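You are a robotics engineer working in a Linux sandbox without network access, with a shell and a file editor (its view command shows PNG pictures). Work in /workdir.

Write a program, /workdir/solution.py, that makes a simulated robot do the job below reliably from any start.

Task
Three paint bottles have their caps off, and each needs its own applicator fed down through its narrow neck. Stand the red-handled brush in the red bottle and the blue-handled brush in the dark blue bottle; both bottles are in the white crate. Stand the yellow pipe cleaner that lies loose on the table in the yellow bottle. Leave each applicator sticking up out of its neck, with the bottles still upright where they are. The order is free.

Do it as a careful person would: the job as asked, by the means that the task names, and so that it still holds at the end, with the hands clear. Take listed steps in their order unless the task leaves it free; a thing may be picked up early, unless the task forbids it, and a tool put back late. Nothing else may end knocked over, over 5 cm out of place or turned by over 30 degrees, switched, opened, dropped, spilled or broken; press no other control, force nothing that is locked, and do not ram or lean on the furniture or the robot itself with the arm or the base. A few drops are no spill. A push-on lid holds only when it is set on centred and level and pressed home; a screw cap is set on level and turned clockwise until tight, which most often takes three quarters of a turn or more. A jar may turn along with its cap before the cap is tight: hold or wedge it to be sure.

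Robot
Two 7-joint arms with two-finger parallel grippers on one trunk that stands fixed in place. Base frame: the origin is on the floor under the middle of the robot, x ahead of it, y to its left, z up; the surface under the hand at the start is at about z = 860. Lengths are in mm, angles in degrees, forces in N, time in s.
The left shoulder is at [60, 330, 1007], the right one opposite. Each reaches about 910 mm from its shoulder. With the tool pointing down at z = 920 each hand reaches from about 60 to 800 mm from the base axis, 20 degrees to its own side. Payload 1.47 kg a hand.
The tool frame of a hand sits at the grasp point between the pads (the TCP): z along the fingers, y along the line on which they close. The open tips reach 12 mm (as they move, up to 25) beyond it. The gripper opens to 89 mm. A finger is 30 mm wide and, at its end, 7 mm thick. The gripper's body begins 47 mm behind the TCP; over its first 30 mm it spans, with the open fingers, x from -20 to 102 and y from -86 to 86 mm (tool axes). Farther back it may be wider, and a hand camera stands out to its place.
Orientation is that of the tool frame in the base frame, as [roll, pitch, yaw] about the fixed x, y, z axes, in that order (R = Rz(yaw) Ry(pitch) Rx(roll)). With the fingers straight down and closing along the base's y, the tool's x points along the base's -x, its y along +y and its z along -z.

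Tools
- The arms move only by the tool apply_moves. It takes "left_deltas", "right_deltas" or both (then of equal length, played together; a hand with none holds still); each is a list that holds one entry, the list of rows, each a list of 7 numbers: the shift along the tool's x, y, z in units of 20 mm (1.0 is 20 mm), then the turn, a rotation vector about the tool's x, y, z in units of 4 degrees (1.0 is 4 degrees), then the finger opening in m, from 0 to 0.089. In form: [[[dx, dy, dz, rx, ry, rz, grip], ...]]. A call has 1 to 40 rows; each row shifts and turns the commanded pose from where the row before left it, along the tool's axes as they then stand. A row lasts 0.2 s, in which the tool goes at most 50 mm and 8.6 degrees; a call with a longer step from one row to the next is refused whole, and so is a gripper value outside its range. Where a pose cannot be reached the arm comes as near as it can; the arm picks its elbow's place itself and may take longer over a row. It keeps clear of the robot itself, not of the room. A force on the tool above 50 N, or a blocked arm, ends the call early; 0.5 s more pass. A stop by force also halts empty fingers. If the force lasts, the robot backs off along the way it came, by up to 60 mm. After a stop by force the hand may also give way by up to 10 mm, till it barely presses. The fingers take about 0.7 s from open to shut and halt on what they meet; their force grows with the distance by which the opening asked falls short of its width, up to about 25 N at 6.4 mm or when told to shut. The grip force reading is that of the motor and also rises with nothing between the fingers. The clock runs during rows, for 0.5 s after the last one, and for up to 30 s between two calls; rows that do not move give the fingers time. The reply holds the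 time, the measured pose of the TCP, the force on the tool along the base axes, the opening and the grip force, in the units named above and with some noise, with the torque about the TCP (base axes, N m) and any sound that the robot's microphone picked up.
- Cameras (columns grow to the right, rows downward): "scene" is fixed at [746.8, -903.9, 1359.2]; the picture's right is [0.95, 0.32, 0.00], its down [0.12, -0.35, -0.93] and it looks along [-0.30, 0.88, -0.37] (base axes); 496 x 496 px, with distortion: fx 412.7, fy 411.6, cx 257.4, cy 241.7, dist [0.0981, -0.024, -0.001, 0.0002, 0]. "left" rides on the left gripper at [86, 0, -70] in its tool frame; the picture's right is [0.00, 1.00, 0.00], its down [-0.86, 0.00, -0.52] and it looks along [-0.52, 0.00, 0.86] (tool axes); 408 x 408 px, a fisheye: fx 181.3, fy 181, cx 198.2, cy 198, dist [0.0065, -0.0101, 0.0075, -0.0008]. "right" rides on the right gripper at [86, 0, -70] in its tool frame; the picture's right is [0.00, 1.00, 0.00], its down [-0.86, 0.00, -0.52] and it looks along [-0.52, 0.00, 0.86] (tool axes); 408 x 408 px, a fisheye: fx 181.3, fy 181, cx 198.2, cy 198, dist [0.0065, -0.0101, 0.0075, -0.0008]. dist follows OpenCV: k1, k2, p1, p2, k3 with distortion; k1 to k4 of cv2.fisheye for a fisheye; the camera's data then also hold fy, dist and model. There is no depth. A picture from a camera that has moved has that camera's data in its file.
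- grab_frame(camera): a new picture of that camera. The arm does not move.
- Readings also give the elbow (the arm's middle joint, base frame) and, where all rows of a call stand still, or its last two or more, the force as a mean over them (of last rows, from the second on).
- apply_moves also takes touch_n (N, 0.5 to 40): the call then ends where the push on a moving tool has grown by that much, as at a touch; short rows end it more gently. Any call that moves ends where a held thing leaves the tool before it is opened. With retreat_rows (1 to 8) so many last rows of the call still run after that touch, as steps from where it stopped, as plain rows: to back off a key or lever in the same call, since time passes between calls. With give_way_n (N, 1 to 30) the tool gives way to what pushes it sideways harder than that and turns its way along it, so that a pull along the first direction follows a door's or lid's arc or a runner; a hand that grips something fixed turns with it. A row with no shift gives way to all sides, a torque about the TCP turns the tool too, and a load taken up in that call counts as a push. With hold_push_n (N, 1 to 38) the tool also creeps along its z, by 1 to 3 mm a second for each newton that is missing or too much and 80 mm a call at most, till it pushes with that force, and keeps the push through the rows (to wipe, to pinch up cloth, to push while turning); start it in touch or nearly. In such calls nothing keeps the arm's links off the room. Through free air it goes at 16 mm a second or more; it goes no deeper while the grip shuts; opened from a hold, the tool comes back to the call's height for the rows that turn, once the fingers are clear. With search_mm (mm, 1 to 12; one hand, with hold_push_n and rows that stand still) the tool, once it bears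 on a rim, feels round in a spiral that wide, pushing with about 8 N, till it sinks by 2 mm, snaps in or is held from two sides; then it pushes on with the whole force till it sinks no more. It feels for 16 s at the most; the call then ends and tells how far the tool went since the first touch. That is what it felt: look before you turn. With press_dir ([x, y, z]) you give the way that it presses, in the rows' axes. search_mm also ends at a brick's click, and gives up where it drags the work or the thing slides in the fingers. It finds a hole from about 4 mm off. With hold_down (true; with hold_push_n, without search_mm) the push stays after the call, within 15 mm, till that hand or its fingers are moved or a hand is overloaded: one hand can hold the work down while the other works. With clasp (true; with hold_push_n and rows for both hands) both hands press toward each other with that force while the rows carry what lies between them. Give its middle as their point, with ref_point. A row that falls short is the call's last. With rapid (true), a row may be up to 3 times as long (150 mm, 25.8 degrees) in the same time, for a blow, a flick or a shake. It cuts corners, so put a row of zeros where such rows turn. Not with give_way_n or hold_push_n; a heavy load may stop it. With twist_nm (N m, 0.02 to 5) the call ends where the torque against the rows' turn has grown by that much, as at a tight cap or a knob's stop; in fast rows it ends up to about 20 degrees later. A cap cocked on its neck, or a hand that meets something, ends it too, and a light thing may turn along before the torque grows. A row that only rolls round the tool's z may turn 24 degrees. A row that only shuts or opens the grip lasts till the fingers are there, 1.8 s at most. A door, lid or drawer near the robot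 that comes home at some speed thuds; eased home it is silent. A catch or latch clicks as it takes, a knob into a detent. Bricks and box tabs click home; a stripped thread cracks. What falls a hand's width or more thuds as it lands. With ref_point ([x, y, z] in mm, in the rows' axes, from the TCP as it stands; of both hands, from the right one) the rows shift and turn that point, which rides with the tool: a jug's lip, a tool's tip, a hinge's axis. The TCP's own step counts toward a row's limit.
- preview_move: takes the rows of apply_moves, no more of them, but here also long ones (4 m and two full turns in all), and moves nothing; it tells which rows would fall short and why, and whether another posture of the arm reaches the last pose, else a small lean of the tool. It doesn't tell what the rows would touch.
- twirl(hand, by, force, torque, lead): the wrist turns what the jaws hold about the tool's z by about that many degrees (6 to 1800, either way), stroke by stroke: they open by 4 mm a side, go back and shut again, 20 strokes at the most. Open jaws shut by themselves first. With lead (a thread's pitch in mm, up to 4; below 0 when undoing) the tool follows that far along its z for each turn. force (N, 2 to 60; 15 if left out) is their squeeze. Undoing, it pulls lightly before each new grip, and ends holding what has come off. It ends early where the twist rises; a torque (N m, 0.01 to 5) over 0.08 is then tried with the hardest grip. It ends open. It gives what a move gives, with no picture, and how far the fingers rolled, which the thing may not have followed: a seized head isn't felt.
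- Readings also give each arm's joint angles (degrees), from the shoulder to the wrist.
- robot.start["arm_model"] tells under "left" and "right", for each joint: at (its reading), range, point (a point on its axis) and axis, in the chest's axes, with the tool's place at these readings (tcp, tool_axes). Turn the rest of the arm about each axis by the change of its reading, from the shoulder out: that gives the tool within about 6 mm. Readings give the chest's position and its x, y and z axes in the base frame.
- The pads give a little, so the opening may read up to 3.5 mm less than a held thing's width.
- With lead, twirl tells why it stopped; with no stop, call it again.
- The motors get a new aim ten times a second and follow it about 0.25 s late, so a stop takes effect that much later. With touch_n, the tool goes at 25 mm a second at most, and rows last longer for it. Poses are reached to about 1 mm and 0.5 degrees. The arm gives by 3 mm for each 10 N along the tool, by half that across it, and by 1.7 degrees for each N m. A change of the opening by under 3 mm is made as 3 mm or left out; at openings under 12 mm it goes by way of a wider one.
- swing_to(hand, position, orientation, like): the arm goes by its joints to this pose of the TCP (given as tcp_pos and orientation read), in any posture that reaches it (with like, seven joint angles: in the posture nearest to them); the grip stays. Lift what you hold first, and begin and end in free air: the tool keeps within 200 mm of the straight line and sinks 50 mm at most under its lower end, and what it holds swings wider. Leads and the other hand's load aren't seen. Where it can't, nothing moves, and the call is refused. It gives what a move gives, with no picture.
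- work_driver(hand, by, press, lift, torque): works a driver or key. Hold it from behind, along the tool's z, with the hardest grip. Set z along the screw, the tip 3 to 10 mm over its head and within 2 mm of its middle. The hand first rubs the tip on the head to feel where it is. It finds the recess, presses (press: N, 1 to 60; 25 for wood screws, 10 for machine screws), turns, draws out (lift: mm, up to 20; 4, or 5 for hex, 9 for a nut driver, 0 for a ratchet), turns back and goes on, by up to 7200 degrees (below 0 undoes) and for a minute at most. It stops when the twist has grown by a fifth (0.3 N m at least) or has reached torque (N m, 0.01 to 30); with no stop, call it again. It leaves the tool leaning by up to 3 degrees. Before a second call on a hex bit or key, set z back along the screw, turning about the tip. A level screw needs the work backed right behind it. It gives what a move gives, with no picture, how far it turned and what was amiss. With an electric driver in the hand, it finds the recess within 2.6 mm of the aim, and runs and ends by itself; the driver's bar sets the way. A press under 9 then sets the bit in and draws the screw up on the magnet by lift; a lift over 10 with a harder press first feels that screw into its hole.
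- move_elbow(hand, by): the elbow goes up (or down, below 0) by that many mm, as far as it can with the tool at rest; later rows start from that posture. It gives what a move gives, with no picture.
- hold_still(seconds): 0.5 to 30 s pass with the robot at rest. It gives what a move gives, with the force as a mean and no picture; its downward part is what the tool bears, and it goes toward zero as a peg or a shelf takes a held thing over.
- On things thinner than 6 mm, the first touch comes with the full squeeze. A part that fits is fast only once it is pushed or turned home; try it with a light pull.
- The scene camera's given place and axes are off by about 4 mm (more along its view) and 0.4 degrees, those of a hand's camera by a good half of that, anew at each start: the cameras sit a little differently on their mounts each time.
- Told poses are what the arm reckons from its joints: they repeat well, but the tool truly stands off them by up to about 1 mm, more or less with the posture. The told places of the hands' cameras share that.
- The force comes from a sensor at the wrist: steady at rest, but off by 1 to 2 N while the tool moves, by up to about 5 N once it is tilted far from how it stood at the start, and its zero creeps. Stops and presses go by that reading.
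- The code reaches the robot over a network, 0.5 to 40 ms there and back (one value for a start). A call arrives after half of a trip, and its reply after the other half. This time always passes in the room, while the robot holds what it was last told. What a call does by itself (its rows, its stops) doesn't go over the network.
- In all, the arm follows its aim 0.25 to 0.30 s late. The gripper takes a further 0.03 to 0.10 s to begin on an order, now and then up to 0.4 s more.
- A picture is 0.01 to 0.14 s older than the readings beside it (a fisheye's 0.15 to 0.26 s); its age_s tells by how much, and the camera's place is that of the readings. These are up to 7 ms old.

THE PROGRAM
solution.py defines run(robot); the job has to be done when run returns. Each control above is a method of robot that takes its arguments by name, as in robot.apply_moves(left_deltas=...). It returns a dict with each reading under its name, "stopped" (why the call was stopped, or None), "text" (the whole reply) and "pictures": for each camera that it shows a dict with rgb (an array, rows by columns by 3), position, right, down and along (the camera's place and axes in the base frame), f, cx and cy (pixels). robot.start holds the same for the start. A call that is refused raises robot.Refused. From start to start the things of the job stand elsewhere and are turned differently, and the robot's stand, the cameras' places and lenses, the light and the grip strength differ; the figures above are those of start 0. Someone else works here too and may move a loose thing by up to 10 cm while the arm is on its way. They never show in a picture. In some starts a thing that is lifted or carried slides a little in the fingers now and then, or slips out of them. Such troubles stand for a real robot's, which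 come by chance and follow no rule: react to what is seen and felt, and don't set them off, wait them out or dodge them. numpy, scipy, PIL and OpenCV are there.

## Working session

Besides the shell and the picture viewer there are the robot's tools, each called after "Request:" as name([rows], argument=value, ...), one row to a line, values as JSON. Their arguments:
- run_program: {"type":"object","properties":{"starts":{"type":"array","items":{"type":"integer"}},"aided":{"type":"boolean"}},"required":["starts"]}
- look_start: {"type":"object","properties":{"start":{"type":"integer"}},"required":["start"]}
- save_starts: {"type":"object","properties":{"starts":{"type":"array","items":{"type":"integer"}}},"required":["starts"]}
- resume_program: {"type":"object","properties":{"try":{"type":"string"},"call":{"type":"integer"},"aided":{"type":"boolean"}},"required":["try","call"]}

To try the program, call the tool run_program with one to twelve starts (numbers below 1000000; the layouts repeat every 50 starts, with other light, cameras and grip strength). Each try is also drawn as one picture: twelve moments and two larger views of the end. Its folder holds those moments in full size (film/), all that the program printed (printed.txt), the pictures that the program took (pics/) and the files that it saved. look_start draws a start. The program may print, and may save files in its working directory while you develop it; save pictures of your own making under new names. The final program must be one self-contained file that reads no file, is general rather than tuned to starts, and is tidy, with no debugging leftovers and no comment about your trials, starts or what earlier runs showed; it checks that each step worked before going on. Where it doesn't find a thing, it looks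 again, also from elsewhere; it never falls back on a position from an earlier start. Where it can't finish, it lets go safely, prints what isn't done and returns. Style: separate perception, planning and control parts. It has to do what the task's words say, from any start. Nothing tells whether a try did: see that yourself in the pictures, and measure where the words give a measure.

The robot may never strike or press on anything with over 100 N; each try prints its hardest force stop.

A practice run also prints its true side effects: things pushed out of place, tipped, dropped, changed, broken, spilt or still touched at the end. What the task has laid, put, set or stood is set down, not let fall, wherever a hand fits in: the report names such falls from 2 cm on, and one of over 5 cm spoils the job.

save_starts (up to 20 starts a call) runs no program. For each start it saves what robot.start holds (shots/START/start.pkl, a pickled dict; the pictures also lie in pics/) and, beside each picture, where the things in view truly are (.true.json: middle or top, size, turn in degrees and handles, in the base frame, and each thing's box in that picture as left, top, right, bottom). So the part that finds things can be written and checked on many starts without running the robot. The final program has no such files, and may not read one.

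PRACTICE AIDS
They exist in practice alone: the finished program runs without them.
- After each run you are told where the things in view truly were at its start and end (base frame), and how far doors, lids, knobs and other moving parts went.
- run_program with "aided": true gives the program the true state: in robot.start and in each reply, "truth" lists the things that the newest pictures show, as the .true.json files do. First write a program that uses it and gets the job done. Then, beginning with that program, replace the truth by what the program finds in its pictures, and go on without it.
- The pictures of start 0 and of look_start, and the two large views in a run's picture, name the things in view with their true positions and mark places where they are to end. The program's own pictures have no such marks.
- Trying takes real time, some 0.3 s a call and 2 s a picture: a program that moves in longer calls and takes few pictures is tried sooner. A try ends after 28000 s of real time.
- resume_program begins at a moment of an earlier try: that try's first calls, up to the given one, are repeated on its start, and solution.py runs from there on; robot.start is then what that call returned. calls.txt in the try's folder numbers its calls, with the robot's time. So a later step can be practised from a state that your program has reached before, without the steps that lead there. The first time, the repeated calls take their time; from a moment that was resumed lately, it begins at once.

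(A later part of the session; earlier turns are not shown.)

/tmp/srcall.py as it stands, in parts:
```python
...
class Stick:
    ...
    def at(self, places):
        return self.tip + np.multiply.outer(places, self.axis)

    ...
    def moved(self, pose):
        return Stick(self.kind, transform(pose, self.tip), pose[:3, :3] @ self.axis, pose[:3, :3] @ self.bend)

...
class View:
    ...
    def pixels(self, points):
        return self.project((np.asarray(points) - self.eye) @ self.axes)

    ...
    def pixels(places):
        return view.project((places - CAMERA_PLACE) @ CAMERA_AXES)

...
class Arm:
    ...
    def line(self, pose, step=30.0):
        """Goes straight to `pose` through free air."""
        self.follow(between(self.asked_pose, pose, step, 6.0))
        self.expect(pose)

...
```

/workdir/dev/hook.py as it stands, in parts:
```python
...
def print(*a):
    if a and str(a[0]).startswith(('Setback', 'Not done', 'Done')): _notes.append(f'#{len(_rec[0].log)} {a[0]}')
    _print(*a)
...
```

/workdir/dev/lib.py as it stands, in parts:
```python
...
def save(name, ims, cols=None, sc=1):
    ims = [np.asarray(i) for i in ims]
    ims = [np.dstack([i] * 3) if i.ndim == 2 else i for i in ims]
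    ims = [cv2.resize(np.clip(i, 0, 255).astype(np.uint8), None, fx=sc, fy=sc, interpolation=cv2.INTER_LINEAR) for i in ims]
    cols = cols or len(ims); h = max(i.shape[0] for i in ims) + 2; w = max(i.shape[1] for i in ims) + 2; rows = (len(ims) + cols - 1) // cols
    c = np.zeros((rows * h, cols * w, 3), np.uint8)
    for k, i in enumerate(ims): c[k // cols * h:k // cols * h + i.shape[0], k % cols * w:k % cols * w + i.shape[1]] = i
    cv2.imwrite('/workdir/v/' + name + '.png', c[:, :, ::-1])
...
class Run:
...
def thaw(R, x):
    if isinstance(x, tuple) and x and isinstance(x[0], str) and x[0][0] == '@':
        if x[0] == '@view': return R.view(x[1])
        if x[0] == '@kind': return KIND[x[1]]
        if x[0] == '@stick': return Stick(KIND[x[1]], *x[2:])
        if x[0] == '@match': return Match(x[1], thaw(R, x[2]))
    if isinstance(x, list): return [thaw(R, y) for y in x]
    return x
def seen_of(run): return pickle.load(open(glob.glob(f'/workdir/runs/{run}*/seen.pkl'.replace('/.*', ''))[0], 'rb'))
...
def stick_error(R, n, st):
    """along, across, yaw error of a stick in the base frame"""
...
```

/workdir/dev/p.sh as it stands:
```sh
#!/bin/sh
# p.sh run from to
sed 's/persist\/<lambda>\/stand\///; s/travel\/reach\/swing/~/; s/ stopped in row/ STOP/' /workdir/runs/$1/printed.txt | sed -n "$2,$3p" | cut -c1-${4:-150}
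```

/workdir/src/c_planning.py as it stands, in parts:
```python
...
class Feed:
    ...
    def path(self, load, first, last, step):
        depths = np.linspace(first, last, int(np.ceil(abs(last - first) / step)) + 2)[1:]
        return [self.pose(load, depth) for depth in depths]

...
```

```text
truly, at the start (base frame, mm): art brush middle [234.0, -161.0, 865.0], turned -141.0 degrees; paint red top [800.0, -13.0, 871.0], turned 180.0 degrees; art brush middle [263.0, 17.0, 865.0], turned -6.0 degrees; paint blue top [848.0, 24.0, 871.0], turned 180.0 degrees; pipe cleaner middle [226.0, -272.0, 855.0], turned 90.0 degrees; paint yellow top [423.0, -227.0, 864.0], turned -63.0 degrees; paint bottle middle [423.0, -227.0, 933.0], turned -63.0 degrees; left snap tab of the clear bead box middle [488.0, -413.0, 890.0], turned to -0.0 degrees (shut 0.0, open 60.0); paint bowl middle [543.0, -253.0, 918.0], turned 180.0 degrees; paint bowl middle [543.0, -253.0, 910.0], turned 180.0 degrees; paint bowl middle [543.0, -253.0, 903.0], turned 180.0 degrees; paint bowl middle [543.0, -253.0, 895.0], turned 180.0 degrees; paint bowl middle [543.0, -253.0, 888.0], turned 180.0 degrees; clear bead box lid middle [545.0, -481.0, 892.0], turned to -0.0 degrees (shut 0.0, open 100.0); clear bead box middle [544.0, -481.0, 875.0], turned -179.0 degrees; right snap tab of the clear bead box middle [492.0, -553.0, 890.0], turned to -0.0 degrees (shut 0.0, open 60.0)
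truly, at the end (base frame, mm): art brush middle [798.0, -13.0, 983.0], turned -15.0 degrees; paint red top [799.0, -13.0, 871.0], turned 180.0 degrees; art brush middle [847.0, 25.0, 983.0], turned -6.0 degrees; paint blue top [848.0, 24.0, 871.0], turned 180.0 degrees; pipe cleaner middle [433.0, -230.0, 993.0], turned -93.0 degrees; paint yellow top [423.0, -227.0, 864.0], turned -63.0 degrees; left snap tab of the clear bead box middle [488.0, -413.0, 890.0], turned to -0.0 degrees (shut 0.0, open 60.0); right snap tab of the clear bead box middle [492.0, -553.0, 890.0], turned to -0.0 degrees (shut 0.0, open 60.0); rubber stamp middle [490.0, 580.0, 899.0], turned -102.0 degrees; clear bead box lid middle [545.0, -481.0, 892.0], turned to -0.0 degrees (shut 0.0, open 100.0); paint bottle middle [423.0, -227.0, 933.0], turned -63.0 degrees; wooden plaque middle [510.0, 460.0, 864.0], turned 180.0 degrees; clear bead box middle [544.0, -481.0, 875.0], turned -179.0 degrees; wooden bead middle [555.0, -459.0, 869.0], turned 180.0 degrees; wooden bead middle [548.0, -547.0, 869.0], turned 180.0 degrees; wooden bead middle [570.0, -493.0, 869.0], turned 180.0 degrees
truly, parts that move: left snap tab of the clear bead box turns from 0 (shut) to 60 (open) degrees: -0 at the start, -0 to -0 on the way, -0 at the end; clear bead box lid turns from 0 (shut) to 100 (open) degrees: -0 at the start, -0 to -0 on the way, -0 at the end; right snap tab of the clear bead box turns from 0 (shut) to 60 (open) degrees: -0 at the start, -0 to -0 on the way, -0 at the end; craft glue pump slides from 0 (shut) to 13 (open) mm: -0 at the start, -0 to -0 on the way, -0 at the end
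                                                                                                                                                                                                                                                                                                                                                                                                                                                                                                                                                                                                                                                                                                                                                                                                                                                                                                                                                                                                                                                                                                                                                                                                                                                                                                                                                                                                                                                                                                                                                                                                                                                                                                                                                                                                                                                                                                                                                                                                                                                                                                                                                                                                                                                                                                                                                                                                                                                                                                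                                 
#196 Done: all three applicators stand in their bottles.
cpu 49.1

start 32: the program ran to its end; ended at 282 s after 168 calls; force stops 0; side effects: none; picture: runs/017_start32/film.png
truly, at the start (base frame, mm): art brush middle [321.0, 35.0, 865.0], turned 180.0 degrees; paint red top [850.0, 87.0, 871.0], turned 180.0 degrees; art brush middle [421.0, 119.0, 865.0], turned 12.0 degrees; paint blue top [898.0, 124.0, 871.0], turned 180.0 degrees; pipe cleaner middle [276.0, -172.0, 855.0], turned 90.0 degrees; paint yellow top [475.0, -64.0, 864.0], turned -66.0 degrees; paint bottle middle [475.0, -64.0, 933.0], turned -66.0 degrees; scribbled scrap middle [524.0, 209.0, 860.0], turned -152.0 degrees; paint bowl middle [593.0, -153.0, 918.0], turned 180.0 degrees; paint bowl middle [593.0, -153.0, 910.0], turned 180.0 degrees; paint bowl middle [593.0, -153.0, 903.0], turned 180.0 degrees; paint bowl middle [593.0, -153.0, 895.0], turned 180.0 degrees; paint bowl middle [593.0, -153.0, 888.0], turned 180.0 degrees; mixing pot middle [550.0, 345.0, 890.0], turned 180.0 degrees; left snap tab of the clear bead box middle [538.0, -313.0, 890.0], turned to -0.0 degrees (shut 0.0, open 60.0); foil dish middle [674.0, 137.0, 872.0], turned 180.0 degrees
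truly, at the end (base frame, mm): art brush middle [848.0, 87.0, 983.0], turned -5.0 degrees; paint red top [850.0, 87.0, 871.0], turned 180.0 degrees; art brush middle [898.0, 124.0, 983.0], turned -1.0 degrees; paint blue top [899.0, 124.0, 871.0], turned -180.0 degrees; pipe cleaner middle [483.0, -57.0, 993.0], turned -39.0 degrees; paint yellow top [475.0, -64.0, 864.0], turned -66.0 degrees; right snap tab of the clear bead box middle [542.0, -453.0, 890.0], turned to -0.0 degrees (shut 0.0, open 60.0); mixing pot middle [550.0, 345.0, 890.0], turned 180.0 degrees; left snap tab of the clear bead box middle [538.0, -313.0, 890.0], turned to -0.0 degrees (shut 0.0, open 60.0); wooden plaque middle [560.0, 560.0, 864.0], turned 180.0 degrees; clear bead box lid middle [595.0, -381.0, 892.0], turned to -0.0 degrees (shut 0.0, open 100.0); left snap tab of the frosted bead box middle [560.0, -643.0, 890.0], turned to -0.0 degrees (shut 0.0, open 60.0); wooden bead middle [598.0, -447.0, 869.0], turned 180.0 degrees; wooden stirrer middle [600.0, 490.0, 861.0], turned 176.0 degrees; clear bead box middle [594.0, -381.0, 875.0], turned -179.0 degrees; wooden bead middle [622.0, -481.0, 869.0], turned 180.0 degrees
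truly, parts that move: left snap tab of the clear bead box turns from 0 (shut) to 60 (open) degrees: -0 at the start, -0 to -0 on the way, -0 at the end; right snap tab of the clear bead box turns from 0 (shut) to 60 (open) degrees: -0 at the start, -0 to -0 on the way, -0 at the end; clear bead box lid turns from 0 (shut) to 100 (open) degrees: -0 at the start, -0 to -0 on the way, -0 at the end; left snap tab of the frosted bead box turns from 0 (shut) to 60 (open) degrees: -0 at the start, -0 to -0 on the way, -0 at the end; craft glue pump slides from 0 (shut) to 13 (open) mm: -0 at the start, -0 to -0 on the way, -0 at the end
                                                                                                                                                                                                                                                                                                                                                                                                                                                                                                                                                                                                                                                                                                                                                                                                                                                                                                                                                                                                                                                                                                                                                                                                                                                                                                                                                                                                                                                                                                                                                                                                                                                                                                                                                                                                                               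                                                                                                                                                                                                                                                                                                                                                                                                                                                                                                                                                                                                                                                                                                  
#168 Done: all three applicators stand in their bottles.
cpu 38.9

start 33: the program ran to its end; ended at 367 s after 211 calls; force stops 0; side effects: none; picture: runs/017_start33/film.png
truly, at the start (base frame, mm): art brush middle [256.0, -15.0, 865.0], turned -70.0 degrees; paint red top [800.0, 87.0, 871.0], turned 180.0 degrees; art brush middle [277.0, 183.0, 865.0], turned -174.0 degrees; paint blue top [848.0, 124.0, 871.0], turned 180.0 degrees; pipe cleaner middle [226.0, -172.0, 855.0], turned 90.0 degrees; paint yellow top [497.0, 62.0, 864.0], turned 114.0 degrees; scribbled scrap middle [474.0, 209.0, 860.0], turned -152.0 degrees; mixing pot middle [500.0, 345.0, 890.0], turned 180.0 degrees; paint bottle middle [497.0, 62.0, 933.0], turned 114.0 degrees; paint bowl middle [543.0, -153.0, 918.0], turned 180.0 degrees; paint pot middle [605.0, 312.0, 890.0], turned 180.0 degrees; paint bowl middle [543.0, -153.0, 910.0], turned 180.0 degrees; paint bowl middle [543.0, -153.0, 903.0], turned 180.0 degrees; paint bowl middle [543.0, -153.0, 895.0], turned 180.0 degrees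; paint bowl middle [543.0, -153.0, 888.0], turned 180.0 degrees; left snap tab of the clear bead box middle [488.0, -313.0, 890.0], turned to -0.0 degrees (shut 0.0, open 60.0)
truly, at the end (base frame, mm): art brush middle [799.0, 87.0, 983.0], turned -19.0 degrees; paint red top [800.0, 87.0, 871.0], turned 180.0 degrees; art brush middle [849.0, 125.0, 983.0], turned -18.0 degrees; paint blue top [848.0, 124.0, 871.0], turned -180.0 degrees; pipe cleaner middle [500.0, 72.0, 991.0], turned 0.0 degrees; paint yellow top [497.0, 62.0, 864.0], turned 114.0 degrees; right snap tab of the clear bead box middle [492.0, -453.0, 890.0], turned to -0.0 degrees (shut 0.0, open 60.0); mixing pot middle [500.0, 345.0, 890.0], turned 180.0 degrees; left snap tab of the clear bead box middle [488.0, -313.0, 890.0], turned to -0.0 degrees (shut 0.0, open 60.0); clear bead box lid middle [545.0, -381.0, 892.0], turned to -0.0 degrees (shut 0.0, open 100.0); wooden plaque middle [510.0, 560.0, 864.0], turned 180.0 degrees; left snap tab of the frosted bead box middle [510.0, -643.0, 890.0], turned to -0.0 degrees (shut 0.0, open 60.0); clear bead box middle [544.0, -381.0, 875.0], turned -179.0 degrees; wooden stirrer middle [550.0, 490.0, 861.0], turned 176.0 degrees; wooden bead middle [572.0, -481.0, 869.0], turned 180.0 degrees; wooden bead middle [570.0, -393.0, 869.0], turned 180.0 degrees
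truly, parts that move: left snap tab of the clear bead box turns from 0 (shut) to 60 (open) degrees: -0 at the start, -0 to -0 on the way, -0 at the end; right snap tab of the clear bead box turns from 0 (shut) to 60 (open) degrees: -0 at the start, -0 to -0 on the way, -0 at the end; clear bead box lid turns from 0 (shut) to 100 (open) degrees: -0 at the start, -0 to -0 on the way, -0 at the end; left snap tab of the frosted bead box turns from 0 (shut) to 60 (open) degrees: -0 at the start, -0 to -0 on the way, -0 at the end; craft glue pump slides from 0 (shut) to 13 (open) mm: -0 at the start, -0 to -0 on the way, -0 at the end
                                                                                                                                                                                                                                                                                                                                                                                                                                                                                                                                                                                                                                                                                                                                                                                                                                                                                                                                                                                                                                                                                                                                                                                                                                                                                                                                                                                                                                                                                                                                                                                                                                                                                                                                                                                                                               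                                                                                                                                                                                                                                                                                                                                                                                                                                                                                                                                                                                                                
#95 Setback: the blue brush found no floor where it should, at a depth of 156 mm.
#211 Done: all three applicators stand in their bottles.
cpu 51.7

start 34: the program ran to its end; ended at 317 s after 191 calls; force stops 0; side effects: none; picture: runs/017_start34/film.png
truly, at the start (base frame, mm): art brush middle [291.0, -9.0, 865.0], turned -176.0 degrees; paint red top [800.0, 37.0, 871.0], turned 180.0 degrees; art brush middle [359.0, -77.0, 865.0], turned 164.0 degrees; paint blue top [848.0, 74.0, 871.0], turned 180.0 degrees; pipe cleaner middle [226.0, -222.0, 855.0], turned 90.0 degrees; paint yellow top [487.0, 52.0, 864.0], turned -45.0 degrees; paint bowl middle [543.0, -203.0, 918.0], turned 180.0 degrees; paint bottle middle [487.0, 52.0, 933.0], turned -45.0 degrees; paint bowl middle [543.0, -203.0, 910.0], turned 180.0 degrees; paint bowl middle [543.0, -203.0, 903.0], turned 180.0 degrees; left snap tab of the clear bead box middle [488.0, -363.0, 890.0], turned to -0.0 degrees (shut 0.0, open 60.0); paint bowl middle [543.0, -203.0, 895.0], turned 180.0 degrees; paint bowl middle [543.0, -203.0, 888.0], turned 180.0 degrees; scribbled scrap middle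 [474.0, 159.0, 860.0], turned -152.0 degrees; wooden bead middle [536.0, -378.0, 869.0], turned 180.0 degrees; craft feather middle [667.0, -210.0, 931.0], turned 147.0 degrees
truly, at the end (base frame, mm): art brush middle [799.0, 37.0, 983.0], turned -18.0 degrees; paint red top [800.0, 37.0, 871.0], turned 180.0 degrees; art brush middle [847.0, 75.0, 983.0], turned -1.0 degrees; paint blue top [848.0, 74.0, 871.0], turned 180.0 degrees; pipe cleaner middle [487.0, 63.0, 993.0], turned 16.0 degrees; paint yellow top [487.0, 52.0, 864.0], turned -45.0 degrees; right snap tab of the clear bead box middle [492.0, -503.0, 890.0], turned to -0.0 degrees (shut 0.0, open 60.0); left snap tab of the clear bead box middle [488.0, -363.0, 890.0], turned to -0.0 degrees (shut 0.0, open 60.0); clear bead box lid middle [545.0, -431.0, 892.0], turned to -0.0 degrees (shut 0.0, open 100.0); wooden plaque middle [510.0, 510.0, 864.0], turned 180.0 degrees; clear bead box middle [544.0, -431.0, 875.0], turned -179.0 degrees; mixing pot middle [500.0, 295.0, 890.0], turned 180.0 degrees; wooden bead middle [555.0, -409.0, 869.0], turned 180.0 degrees; wooden stirrer middle [550.0, 440.0, 861.0], turned 176.0 degrees; wooden bead middle [570.0, -443.0, 869.0], turned 180.0 degrees; wooden bead middle [574.0, -487.0, 869.0], turned 180.0 degrees
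truly, parts that move: left snap tab of the clear bead box turns from 0 (shut) to 60 (open) degrees: -0 at the start, -0 to -0 on the way, -0 at the end; right snap tab of the clear bead box turns from 0 (shut) to 60 (open) degrees: -0 at the start, -0 to -0 on the way, -0 at the end; craft glue pump slides from 0 (shut) to 13 (open) mm: -0 at the start, -0 to -0 on the way, -0 at the end; clear bead box lid turns from 0 (shut) to 100 (open) degrees: -0 at the start, -0 to -0 on the way, -0 at the end
                                                                                                                                                                                                                                                                                                                                                                                                                                                                                                                                                                                                                                                                                                                                                                                                                                                                                                                                                                                                                                                                                                                                                                                                                                                                                                                                                                                                                                                                                                                                                                                                                                                                                                                                                                                                                                                                                                                                                                    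                                                                                                                                                                                                                                                                                                                                                                                                                                                                                                                                                             
#191 Done: all three applicators stand in their bottles.
cpu 45.5

start 35: the program ran to its end; ended at 281 s after 167 calls; force stops 0; side effects: none; picture: runs/017_start35/film.png
truly, at the start (base frame, mm): art brush middle [387.0, -50.0, 865.0], turned 6.0 degrees; paint red top [800.0, -13.0, 871.0], turned 180.0 degrees; art brush middle [207.0, -102.0, 865.0], turned 107.0 degrees; paint blue top [848.0, 24.0, 871.0], turned -180.0 degrees; pipe cleaner middle [226.0, -272.0, 855.0], turned 90.0 degrees; paint yellow top [412.0, -207.0, 864.0], turned -11.0 degrees; paint bottle middle [412.0, -207.0, 933.0], turned -11.0 degrees; scribbled scrap middle [474.0, 109.0, 860.0], turned -152.0 degrees; mixing pot middle [500.0, 245.0, 890.0], turned 180.0 degrees; paint bowl middle [543.0, -253.0, 918.0], turned -180.0 degrees; paint bowl middle [543.0, -253.0, 910.0], turned -180.0 degrees; paint bowl middle [543.0, -253.0, 903.0], turned -180.0 degrees; paint bowl middle [543.0, -253.0, 895.0], turned -180.0 degrees; paint bowl middle [543.0, -253.0, 888.0], turned -180.0 degrees; foil dish middle [624.0, 37.0, 872.0], turned -180.0 degrees; paint pot middle [605.0, 212.0, 890.0], turned 180.0 degrees
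truly, at the end (base frame, mm): art brush middle [798.0, -14.0, 983.0], turned -11.0 degrees; paint red top [799.0, -13.0, 871.0], turned 180.0 degrees; art brush middle [847.0, 23.0, 983.0], turned 3.0 degrees; paint blue top [848.0, 24.0, 871.0], turned 180.0 degrees; pipe cleaner middle [418.0, -199.0, 989.0], turned -21.0 degrees; paint yellow top [412.0, -207.0, 864.0], turned -11.0 degrees; left snap tab of the clear bead box middle [488.0, -412.0, 890.0], turned to -0.0 degrees (shut 0.0, open 60.0); right snap tab of the clear bead box middle [492.0, -552.0, 890.0], turned to -0.0 degrees (shut 0.0, open 60.0); rubber stamp middle [490.0, 580.0, 899.0], turned -102.0 degrees; clear bead box lid middle [545.0, -481.0, 892.0], turned to -0.0 degrees (shut 0.0, open 100.0); wooden plaque middle [510.0, 460.0, 864.0], turned -180.0 degrees; paint bottle middle [412.0, -207.0, 933.0], turned -11.0 degrees; wooden bead middle [539.0, -516.0, 869.0], turned 180.0 degrees; clear bead box middle [545.0, -481.0, 875.0], turned -178.0 degrees; wooden bead middle [555.0, -459.0, 869.0], turned 180.0 degrees; wooden bead middle [548.0, -547.0, 869.0], turned 180.0 degrees
truly, parts that move: left snap tab of the clear bead box turns from 0 (shut) to 60 (open) degrees: -0 at the start, -0 to -0 on the way, -0 at the end; right snap tab of the clear bead box turns from 0 (shut) to 60 (open) degrees: -0 at the start, -0 to -0 on the way, -0 at the end; clear bead box lid turns from 0 (shut) to 100 (open) degrees: -0 at the start, -0 to -0 on the way, -0 at the end; craft glue pump slides from 0 (shut) to 13 (open) mm: -0 at the start, -0 to -0 on the way, -0 at the end
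                                                                                                                                                                                                                                                                                                                                                                                                                                                                                                                                                                                                                                                                                                                                                                                                                                                                                                                                                                                                                                                                                                                                                                                                                                                                                                                                                                                                                                                                                                                                                                                                                                                                                                                                                                                                                                                                                                                                                                                                                                                                                                                                                                                                                                                                                                                                                                                                                                                                                                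                                 
#167 Done: all three applicators stand in their bottles.
cpu 37.0

start 37: the program ran to its end; ended at 296 s after 169 calls; force stops 0; side effects: none; picture: runs/017_start37/film.png
truly, at the start (base frame, mm): art brush middle [350.0, 0.0, 865.0], turned 180.0 degrees; paint red top [850.0, 37.0, 871.0], turned 180.0 degrees; art brush middle [383.0, 42.0, 865.0], turned 176.0 degrees; paint blue top [898.0, 74.0, 871.0], turned 180.0 degrees; pipe cleaner middle [276.0, -222.0, 855.0], turned 90.0 degrees; paint yellow top [461.0, -179.0, 864.0], turned -180.0 degrees; paint bottle middle [461.0, -179.0, 933.0], turned -180.0 degrees; scribbled scrap middle [524.0, 159.0, 860.0], turned -152.0 degrees; mixing pot middle [550.0, 295.0, 890.0], turned 180.0 degrees; paint bowl middle [593.0, -203.0, 918.0], turned 180.0 degrees; paint bowl middle [593.0, -203.0, 910.0], turned 180.0 degrees; paint bowl middle [593.0, -203.0, 903.0], turned 180.0 degrees; paint bowl middle [593.0, -203.0, 895.0], turned 180.0 degrees; left snap tab of the clear bead box middle [538.0, -363.0, 890.0], turned to -0.0 degrees (shut 0.0, open 60.0); paint bowl middle [593.0, -203.0, 888.0], turned 180.0 degrees; paint pot middle [655.0, 262.0, 890.0], turned 180.0 degrees
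truly, at the end (base frame, mm): art brush middle [848.0, 36.0, 983.0], turned 10.0 degrees; paint red top [850.0, 37.0, 871.0], turned 180.0 degrees; art brush middle [897.0, 74.0, 983.0], turned -14.0 degrees; paint blue top [898.0, 74.0, 871.0], turned 180.0 degrees; pipe cleaner middle [471.0, -177.0, 992.0], turned -61.0 degrees; paint yellow top [461.0, -179.0, 864.0], turned -180.0 degrees; right snap tab of the clear bead box middle [542.0, -503.0, 890.0], turned to -0.0 degrees (shut 0.0, open 60.0); left snap tab of the clear bead box middle [538.0, -363.0, 890.0], turned to -0.0 degrees (shut 0.0, open 60.0); clear bead box lid middle [595.0, -431.0, 892.0], turned to -0.0 degrees (shut 0.0, open 100.0); wooden plaque middle [560.0, 510.0, 864.0], turned 180.0 degrees; rubber stamp middle [540.0, 630.0, 899.0], turned -102.0 degrees; glue stick cap middle [540.0, 730.0, 943.0], turned -90.0 degrees; paint bottle middle [461.0, -179.0, 933.0], turned -180.0 degrees; mixing pot middle [550.0, 295.0, 890.0], turned 180.0 degrees; wooden bead middle [598.0, -497.0, 869.0], turned 180.0 degrees; clear bead box middle [594.0, -431.0, 875.0], turned -179.0 degrees
truly, parts that move: left snap tab of the clear bead box turns from 0 (shut) to 60 (open) degrees: -0 at the start, -0 to -0 on the way, -0 at the end; right snap tab of the clear bead box turns from 0 (shut) to 60 (open) degrees: -0 at the start, -0 to -0 on the way, -0 at the end; clear bead box lid turns from 0 (shut) to 100 (open) degrees: -0 at the start, -0 to -0 on the way, -0 at the end; craft glue pump slides from 0 (shut) to 13 (open) mm: -0 at the start, -0 to -0 on the way, -0 at the end; left snap tab of the frosted bead box turns from 0 (shut) to 60 (open) degrees: -0 at the start, -0 to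 -0 on the way, -0 at the end
                                                                                                                                                                                                                                                                                                                                                                                                                                                                                                                                                                                                                                                                                                                                                                                                                                                                                                                                                                                                                                                                                                                                                                                                                                                                                                                                                                                                                                                                                                                                                                                                                                                                                                                                                                                                                                                                                                                                                                                                                                                                                                                                                                                                                                                                                                                                                                                                                                                                  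                                                               
#169 Done: all three applicators stand in their bottles.
cpu 40.1

start 38: the program ran to its end; ended at 316 s after 191 calls; force stops 0; side effects: none; picture: runs/017_start38/film.png
truly, at the start (base frame, mm): art brush middle [240.0, -141.0, 865.0], turned -151.0 degrees; paint red top [800.0, -13.0, 871.0], turned 180.0 degrees; art brush middle [316.0, 17.0, 865.0], turned 173.0 degrees; paint blue top [848.0, 24.0, 871.0], turned -180.0 degrees; pipe cleaner middle [226.0, -272.0, 855.0], turned 90.0 degrees; paint yellow top [486.0, 10.0, 864.0], turned 41.0 degrees; paint bottle middle [486.0, 10.0, 933.0], turned 41.0 degrees; scribbled scrap middle [474.0, 109.0, 860.0], turned -152.0 degrees; mixing pot middle [500.0, 245.0, 890.0], turned 180.0 degrees; paint bowl middle [543.0, -253.0, 918.0], turned -180.0 degrees; paint pot middle [605.0, 212.0, 890.0], turned 180.0 degrees; paint bowl middle [543.0, -253.0, 910.0], turned -180.0 degrees; paint bowl middle [543.0, -253.0, 903.0], turned -180.0 degrees; paint bowl middle [543.0, -253.0, 895.0], turned -180.0 degrees; foil dish middle [624.0, 37.0, 872.0], turned -180.0 degrees; paint bowl middle [543.0, -253.0, 888.0], turned -180.0 degrees
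truly, at the end (base frame, mm): art brush middle [798.0, -13.0, 983.0], turned -16.0 degrees; paint red top [799.0, -13.0, 871.0], turned 180.0 degrees; art brush middle [846.0, 26.0, 983.0], turned -13.0 degrees; paint blue top [848.0, 24.0, 871.0], turned -180.0 degrees; pipe cleaner middle [490.0, 19.0, 989.0], turned -17.0 degrees; paint yellow top [486.0, 10.0, 864.0], turned 41.0 degrees; left snap tab of the clear bead box middle [488.0, -412.0, 890.0], turned to -0.0 degrees (shut 0.0, open 60.0); right snap tab of the clear bead box middle [492.0, -552.0, 890.0], turned to -0.0 degrees (shut 0.0, open 60.0); rubber stamp middle [490.0, 580.0, 899.0], turned -102.0 degrees; clear bead box lid middle [545.0, -481.0, 892.0], turned to -0.0 degrees (shut 0.0, open 100.0); wooden plaque middle [510.0, 460.0, 864.0], turned -180.0 degrees; wooden bead middle [539.0, -516.0, 869.0], turned 180.0 degrees; clear bead box middle [545.0, -481.0, 875.0], turned -178.0 degrees; wooden bead middle [548.0, -547.0, 869.0], turned 180.0 degrees; wooden bead middle [570.0, -492.0, 869.0], turned 180.0 degrees; wooden bead middle [572.0, -448.0, 869.0], turned 180.0 degrees
truly, parts that move: left snap tab of the clear bead box turns from 0 (shut) to 60 (open) degrees: -0 at the start, -0 to -0 on the way, -0 at the end; right snap tab of the clear bead box turns from 0 (shut) to 60 (open) degrees: -0 at the start, -0 to -0 on the way, -0 at the end; clear bead box lid turns from 0 (shut) to 100 (open) degrees: -0 at the start, -0 to -0 on the way, -0 at the end; craft glue pump slides from 0 (shut) to 13 (open) mm: -0 at the start, -0 to -0 on the way, -0 at the end
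                                                                                                                                                                                                                                                                                                                                                                                                                                                                                                                                                                                                                                                                                                                                                                                                                                                                                                                                                                                                                                                                                                                                                                                                                                                                                                                                                                                                                                                                                                                                                                                                                                                                                                                                                                                                                                                                                                                                                                                                                                                                                                                                                                                                                                                                                                                                                                                                                                                                                                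                                 
#191 Done: all three applicators stand in their bottles.
cpu 46.5

start 39: the program ran to its end; ended at 284 s after 166 calls; force stops 0; side effects: none; picture: runs/017_start39/film.png
truly, at the start (base frame, mm): art brush middle [299.0, -9.0, 865.0], turned 5.0 degrees; paint red top [800.0, 37.0, 871.0], turned 180.0 degrees; art brush middle [320.0, 146.0, 865.0], turned -59.0 degrees; paint blue top [848.0, 74.0, 871.0], turned 180.0 degrees; pipe cleaner middle [226.0, -222.0, 855.0], turned 90.0 degrees; paint yellow top [436.0, -87.0, 864.0], turned -86.0 degrees; paint bottle middle [436.0, -87.0, 933.0], turned -86.0 degrees; paint bowl middle [543.0, -203.0, 918.0], turned 180.0 degrees; paint bowl middle [543.0, -203.0, 910.0], turned 180.0 degrees; paint bowl middle [543.0, -203.0, 903.0], turned 180.0 degrees; paint bowl middle [543.0, -203.0, 895.0], turned 180.0 degrees; scribbled scrap middle [474.0, 159.0, 860.0], turned -152.0 degrees; paint bowl middle [543.0, -203.0, 888.0], turned 180.0 degrees; mixing pot middle [500.0, 295.0, 890.0], turned 180.0 degrees; left snap tab of the clear bead box middle [488.0, -363.0, 890.0], turned to -0.0 degrees (shut 0.0, open 60.0); craft feather middle [667.0, -210.0, 931.0], turned 147.0 degrees
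truly, at the end (base frame, mm): art brush middle [799.0, 38.0, 983.0], turned -4.0 degrees; paint red top [800.0, 37.0, 871.0], turned 180.0 degrees; art brush middle [847.0, 75.0, 983.0], turned 1.0 degrees; paint blue top [848.0, 74.0, 871.0], turned 180.0 degrees; pipe cleaner middle [445.0, -82.0, 993.0], turned -48.0 degrees; paint yellow top [436.0, -87.0, 864.0], turned -86.0 degrees; right snap tab of the clear bead box middle [492.0, -503.0, 890.0], turned to -0.0 degrees (shut 0.0, open 60.0); left snap tab of the clear bead box middle [488.0, -363.0, 890.0], turned to -0.0 degrees (shut 0.0, open 60.0); clear bead box lid middle [545.0, -431.0, 892.0], turned to -0.0 degrees (shut 0.0, open 100.0); wooden plaque middle [510.0, 510.0, 864.0], turned 180.0 degrees; clear bead box middle [544.0, -431.0, 875.0], turned -179.0 degrees; mixing pot middle [500.0, 295.0, 890.0], turned 180.0 degrees; wooden bead middle [555.0, -409.0, 869.0], turned 180.0 degrees; wooden stirrer middle [550.0, 440.0, 861.0], turned 176.0 degrees; wooden bead middle [570.0, -443.0, 869.0], turned 180.0 degrees; wooden bead middle [574.0, -487.0, 869.0], turned 180.0 degrees
truly, parts that move: left snap tab of the clear bead box turns from 0 (shut) to 60 (open) degrees: -0 at the start, -0 to -0 on the way, -0 at the end; right snap tab of the clear bead box turns from 0 (shut) to 60 (open) degrees: -0 at the start, -0 to -0 on the way, -0 at the end; clear bead box lid turns from 0 (shut) to 100 (open) degrees: -0 at the start, -0 to -0 on the way, -0 at the end; craft glue pump slides from 0 (shut) to 13 (open) mm: -0 at the start, -0 to -0 on the way, -0 at the end; left snap tab of the frosted bead box turns from 0 (shut) to 60 (open) degrees: -0 at the start, -0 to -0 on the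 way, -0 at the end
                                                                                                                                                                                                                                                                                                                                                                                                                                                                                                                                                                                                                                                                                                                                                                                                                                                                                                                                                                                                                                                                                                                                                                                                                                                                                                                                                                                                                                                                                                                                                                                                                                                                                                                                                                                                                                                                                                                                                                                                                                                                                                                                                                                                                                                                                                                                                                                                                                                                            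                                                     
#166 Done: all three applicators stand in their bottles.
cpu 38.1
```

```bash
cd /workdir; python3 dev/events.py 017 | cut -c1-200; dev/p.sh 017_start33 76 118 175
```

```text
017_start26
  #36-37 stand/pick_up/pinch/feel/follow art brush1 MOVED [252. -43. 865.] -> [218.  25. 865.] yaw 80.0 R[255.4, -35.6, 913.7]
  #115 stand/pick_up/pinch/line/follow art brush0 SLID in right by [-7.3  1.1 56.1]
  #115-116 stand/hand_over/offer/travel/reach/swing art brush0 FELL [ 409.  -14. 1008.] -> [401. -15. 865.] yaw -167.0 R[411.2, -12.3, 1084.7]
  #145 stand/pick_up/pinch/line/follow art brush0 SLID in right by [-96.7   0.1  -4.2]
  #154-155 stand/hand_over/offer/lay_down/feel/follow art brush0 FELL [ 382.   -1. 1068.] -> [381.   0. 865.] yaw -44.0 R[316.0, 65.0, 896.7]
  #271-272 stand/pick_up/lay_down/open/follow pipe cleaner FELL [372.  -1. 875.] -> [393. -19. 862.] yaw -40.0 R[366.0, -12.4, 901.7]
017_start30
017_start31
  #36-37 stand/pick_up/pinch/feel/follow art brush1 MOVED [263.  17. 865.] -> [278. -68. 864.] yaw -24.0 R[271.1, 18.0, 913.7]
017_start32
017_start33
  #36-37 stand/pick_up/pinch/feel/follow art brush1 MOVED [277. 183. 865.] -> [290. 126. 864.] yaw -166.0 R[273.8, 180.8, 913.6]
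017_start34
  #35-36 stand/pick_up/pinch/feel/follow art brush1 MOVED [359. -77. 865.] -> [297. -77. 865.] yaw 165.0 R[354.4, -73.0, 913.4]
017_start35
017_start37
017_start38
  #36-37 stand/pick_up/pinch/feel/follow art brush1 MOVED [316.  17. 865.] -> [306.  83. 864.] yaw 160.0 R[314.8, 17.9, 914.0]
  #116 stand/hand_over/offer/travel/reach/swing art brush0 SLID in right by [-3.  -1.3 -2.4]
017_start39
  #76 120s swing hand_over/~ l [378.6, 29.1, 1296.7] q [42, -41, 0, 129, 9, 32, -9] F [0.4, -3.2, 2.6] w 36.0 
  #77 122s apply hand_over/line l [396.3, 9.6, 1281.6] q [43, -36, 0, 128, 9, 27, -9] F [0.6, -3.3, 3.0] w 36.0 
  #78 123s apply hand_over/line l [419.2, -16.5, 1262.7] q [43, -30, 0, 127, 10, 22, -10] F [0.9, -3.2, 2.9] w 36.0 
  #79 124s apply hand_over/grip l [419.2, -16.7, 1262.2] q [43, -30, 0, 127, 10, 22, -10] F [0.3, -3.7, 2.7] w 5.0 
  #80 125s apply hand_over/open r [420.2, -46.0, 1172.8] q [17, -28, -3, 144, 101, 65, -118] F [0.4, 0.6, -0.6] w 35.6 
  #81 126s apply hand_over/line r [400.6, -134.0, 1172.8] q [11, -35, -14, 149, 87, 75, -114] F [0.4, 0.6, -0.8] w 35.6 
  #82 129s swing feed/aim/park/~ r [329.6, -469.7, 1201.2] q [-28, -40, 0, 116, 1, 88, -8] F [0.5, 0.1, 0.1] w 35.6 
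  #83 131s apply feed/aim/open r [329.6, -469.8, 1200.2] q [-28, -40, 0, 116, 1, 88, -8] F [0.4, 0.9, -0.2] w 88.9 
  #84 134s swing feed/aim/~ l [791.2, 138.6, 1255.6] q [14, 19, 0, 79, 0, 14, 0] F [-0.6, -3.4, 1.0] w 5.0 
  #85 138s swing feed/aim/~/swing r [640.7, -340.5, 1190.9] q [-1, -9, 0, 111, 0, 33, -3] F [0.8, 0.8, -0.9] w 88.9 
  #86 140s swing feed/aim/~/swing r [713.9, -3.4, 1132.7] q [28, 20, -2, 106, -2, -21, 2] F [0.5, 1.1, 0.3] w 88.9 
  #87 pic right feed/aim/measure_load/look
  #88 141s apply feed/aim/measure_load/line l [815.6, 132.6, 1254.8] q [14, 26, 0, 70, 0, 17, 0] F [-0.7, -3.1, 1.6] w 5.0 
  #89 pic right feed/aim/measure_load/look
  #90 143s apply feed/aim/line l [818.4, 132.9, 1271.3] q [14, 27, 0, 65, 0, 21, 0] F [-0.5, -3.0, 1.6] w 5.0 
  #91 144s apply feed/enter/line l [821.0, 131.4, 1241.7] q [14, 27, 0, 70, 0, 16, 0] F [-0.5, -3.2, 1.3] w 5.0 
  #92 149s apply feed/enter/feel l [825.7, 130.2, 1193.3] q [14, 28, 0, 77, 0, 9, 0] F [-0.6, -2.9, 1.4] w 5.0 
  #93 pic right feed/enter/look
  #94 158s apply feed/lower/feel l [838.9, 126.7, 1075.3] q [14, 35, 0, 83, 0, -2, 0] F [-0.7, -2.9, 1.4] w 5.0 
  #95 161s apply feed/lower/feel l [840.1, 127.0, 1067.2] q [14, 36, 0, 83, 0, -2, 0] F [-0.1, -3.0, 2.9] w 5.0 
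Setback: the blue brush found no floor where it should, at a depth of 156 mm.
  #96 164s apply get_clear/line l [827.4, 130.4, 1263.9] q [14, 31, 0, 58, 0, 27, 0] F [-0.2, -3.3, 1.3] w 5.0 
  #97 167s swing feed/aim/park/~/swing r [641.0, -346.4, 1190.5] q [2, -9, -3, 111, -1, 33, -2] F [0.5, 0.5, -0.1] w 88.9 
  #98 169s swing feed/aim/park/~/swing r [330.1, -469.5, 1200.1] q [-27, -40, 0, 117, 1, 88, -8] F [0.5, 0.6, 0.0] w 88.9 
  #99 172s swing feed/aim/~ l [792.9, 139.1, 1271.0] q [14, 20, 0, 74, 0, 19, 0] F [-0.5, -3.2, 1.1] w 5.0 
  #100 175s swing feed/aim/~/swing r [640.8, -337.6, 1189.7] q [0, -9, 0, 111, 0, 33, -3] F [0.3, 0.7, -0.2] w 88.9 
  #101 178s swing feed/aim/~/swing r [714.6, -4.8, 1131.4] q [24, 20, 2, 106, 2, -21, -3] F [0.2, 0.4, -0.5] w 88.9 
  #102 pic right feed/aim/measure_load/look
  #103 179s apply feed/aim/measure_load/line l [818.3, 132.7, 1271.7] q [14, 27, 0, 65, 0, 21, 0] F [-0.8, -3.0, 1.8] w 5.0 
  #104 pic right feed/aim/measure_load/look
  #105 181s apply feed/aim/line l [817.8, 133.1, 1260.3] q [14, 26, 0, 68, 0, 18, 0] F [-0.3, -3.3, 1.3] w 5.0 
  #106 182s apply feed/enter/line l [820.3, 131.5, 1229.8] q [14, 26, 0, 73, 0, 13, 0] F [-0.5, -3.5, 1.6] w 5.0 
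  #107 187s apply feed/enter/feel l [825.0, 130.2, 1179.5] q [14, 28, 0, 79, 0, 6, 0] F [-0.4, -3.5, 1.4] w 5.0 
  #108 pic right feed/enter/look
  #109 196s apply feed/lower/feel l [839.0, 126.6, 1066.5] q [14, 36, 0, 84, 0, -4, 0] F [-0.3, -3.4, 2.2] w 5.0 STOP 39 (left hand): the force on the tool changed by as much 
  #110 197s apply feed/lower/line l [839.0, 126.6, 1066.8] q [14, 36, 0, 84, 0, -4, 0] F [-0.4, -3.3, 1.5] w 5.0 
  #111 198s apply feed/open l [839.1, 126.8, 1068.1] q [14, 36, 0, 84, 0, -4, 0] F [-0.5, -3.3, 1.4] w 54.7 
  #112 200s apply feed/line l [760.1, 147.5, 1107.6] q [14, 17, 0, 105, 0, -7, 0] F [-0.4, -3.3, 1.8] w 54.7 
  #113 pic right feed/look
  #114 203s swing measure_neck/park/~/swing r [641.5, -333.9, 1190.6] q [-1, -9, 0, 111, 2, 33, -6] F [0.4, 0.9, 0.0] w 88.9 
  #115 205s swing measure_neck/park/~/swing r [330.1, -468.9, 1199.3] q [-27, -40, 0, 117, 1, 88, -8] F [0.8, 0.6, -0.2] w 88.9 
  #116 206s apply measure_neck/open l [760.3, 147.1, 1107.6] q [14, 17, 0, 105, 0, -7, 0] F [-0.7, -3.2, 1.4] w 88.9 
  #117 208s swing measure_neck/reach/swing l [729.9, 76.2, 1090.4] q [19, 26, 1, 73, 0, 50, -9] F [-0.2, -1.6, 1.5] w 88.9 
```

```bash
cd /workdir; cat dev/score.py | head -50; cat > /tmp/a.py <<'E'
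import sys; sys.path.insert(0,'/workdir/dev')
from lib import *
R=Run('017_start33/.'); ims=[]
for name,n,a,r,who in seen_of('017_start33/.'):
    if name=='find_held' and 85<n<110:
        a=thaw(R,a); r=thaw(R,r); view,tool=a[1][-1]
        print(n,np.round(stick_error(R,n,r.moved(tool)),1),'guess',np.round(stick_error(R,n,a[0].moved(tool)),1))
        if len(a[1])==2:
          for view,tool in a[1]:
            im=cv2.resize(view.rgb,None,fx=3,fy=3,interpolation=cv2.INTER_CUBIC)
            for p in view.pixels(r.moved(tool).at(np.array([0,59,225.])))*3+1: cv2.line(im,(int(p[0]+12),int(p[1])),(int(p[0]+24),int(p[1])),(0,255,0),1)
            c=(view.pixels(r.moved(tool).at(100))*3).astype(int); ims.append(im[max(c[1]-330,0):c[1]+330,max(c[0]-170,0):c[0]+170])
save('a',ims,4)
E
python3 /tmp/a.py
```

```text
"""score.py [-r] names runs...: compares perception results with the truth; -r recomputes them with src."""
import sys; sys.path.insert(0, '/workdir/dev')
from lib import *
import srcall as S
redo = '-r' in sys.argv; args = [a for a in sys.argv[1:] if a[0] != '-']
names = args[0].split(','); runs = [os.path.basename(d) for a in args[1:] for d in sorted(glob.glob(f'/workdir/runs/{a}*'))] if (os := __import__('os')) else None
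only = [a[2:] for a in sys.argv if a.startswith('-k')]
scores = []
def spy(f):
    def g(*a, **k):
        r = f(*a, **k); scores.append(r.score if isinstance(r, Match) else r[1]); return r
    return g
S.search_stick = spy(S.search_stick)
_ns = S.neck_scores
def ns(*a):
    r = _ns(*a); scores.append(r[0].max()); return r
S.neck_scores = ns
fmt = lambda e: 'no truth' if e is None else 'along %5.1f across %4.1f yaw %5.0f tilt %4.1f' % e
for run in runs:
    R = Run(run + '/../' + run) if False else Run(run + '/.')
    for name, n, a, r, who in seen_of(run + '/.'):
        if name not in names and names != ['all']: continue
        a = thaw(R, a); r = thaw(R, r); scores.clear()
        what = a[0] if isinstance(a[0], str) else a[0].name if isinstance(a[0], Kind) else a[0].kind.name if isinstance(a[0], Stick) else ''
        if only and only[0] not in what: continue
        if redo: r = getattr(S, name)(*a)
        if isinstance(r, Match): scores.append(r.score); r = r.stick
        out = str(r)
        if name in ('find_lying', 'confirm_lying') and r: out = fmt(stick_error(R, n, r))
        elif name in ('find_held', 'right_way_round', 'fit_hook') and r: out = fmt(stick_error(R, n, r.moved(a[1][-1][1]))) + ' | guess ' + fmt(stick_error(R, n, a[0].moved(a[1][-1][1])))
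        elif name in ('find_neck', 'confirm_neck') and r is not None: t = neck_truth(R, n, a[0]); out = str(r - t) if t is not None else f'at {r}'
        elif name == 'find_necks': out = ' '.join(f'{c} {p - t if (t := neck_truth(R, n, c)) is not None else p}' for c, p in r.items())
        elif name == 'find_clutter': out = str(len(r))
        print(f'{run[:3]}/{run[9:]:2} #{n:<3} {name[:13]:13} {what[:4]:4} {who[-2 if who[-1] in ("measure_load", "search_table") else -1][:7]:7} {out}', ' '.join('%.2f' % s for s in scores))
89 [-13.5   4.6   nan   1.7] guess [2.4 1.4 nan 1.2]
93 [-0.8  2.3  nan  2.1] guess [-13.3   4.3   nan   2.1]
104 [-2.3  3.3  nan  1.5] guess [-13.8   4.3   nan   2.3]
108 [1.  3.1 nan 1.7] guess [-2.6  2.2  nan  0.9]
```

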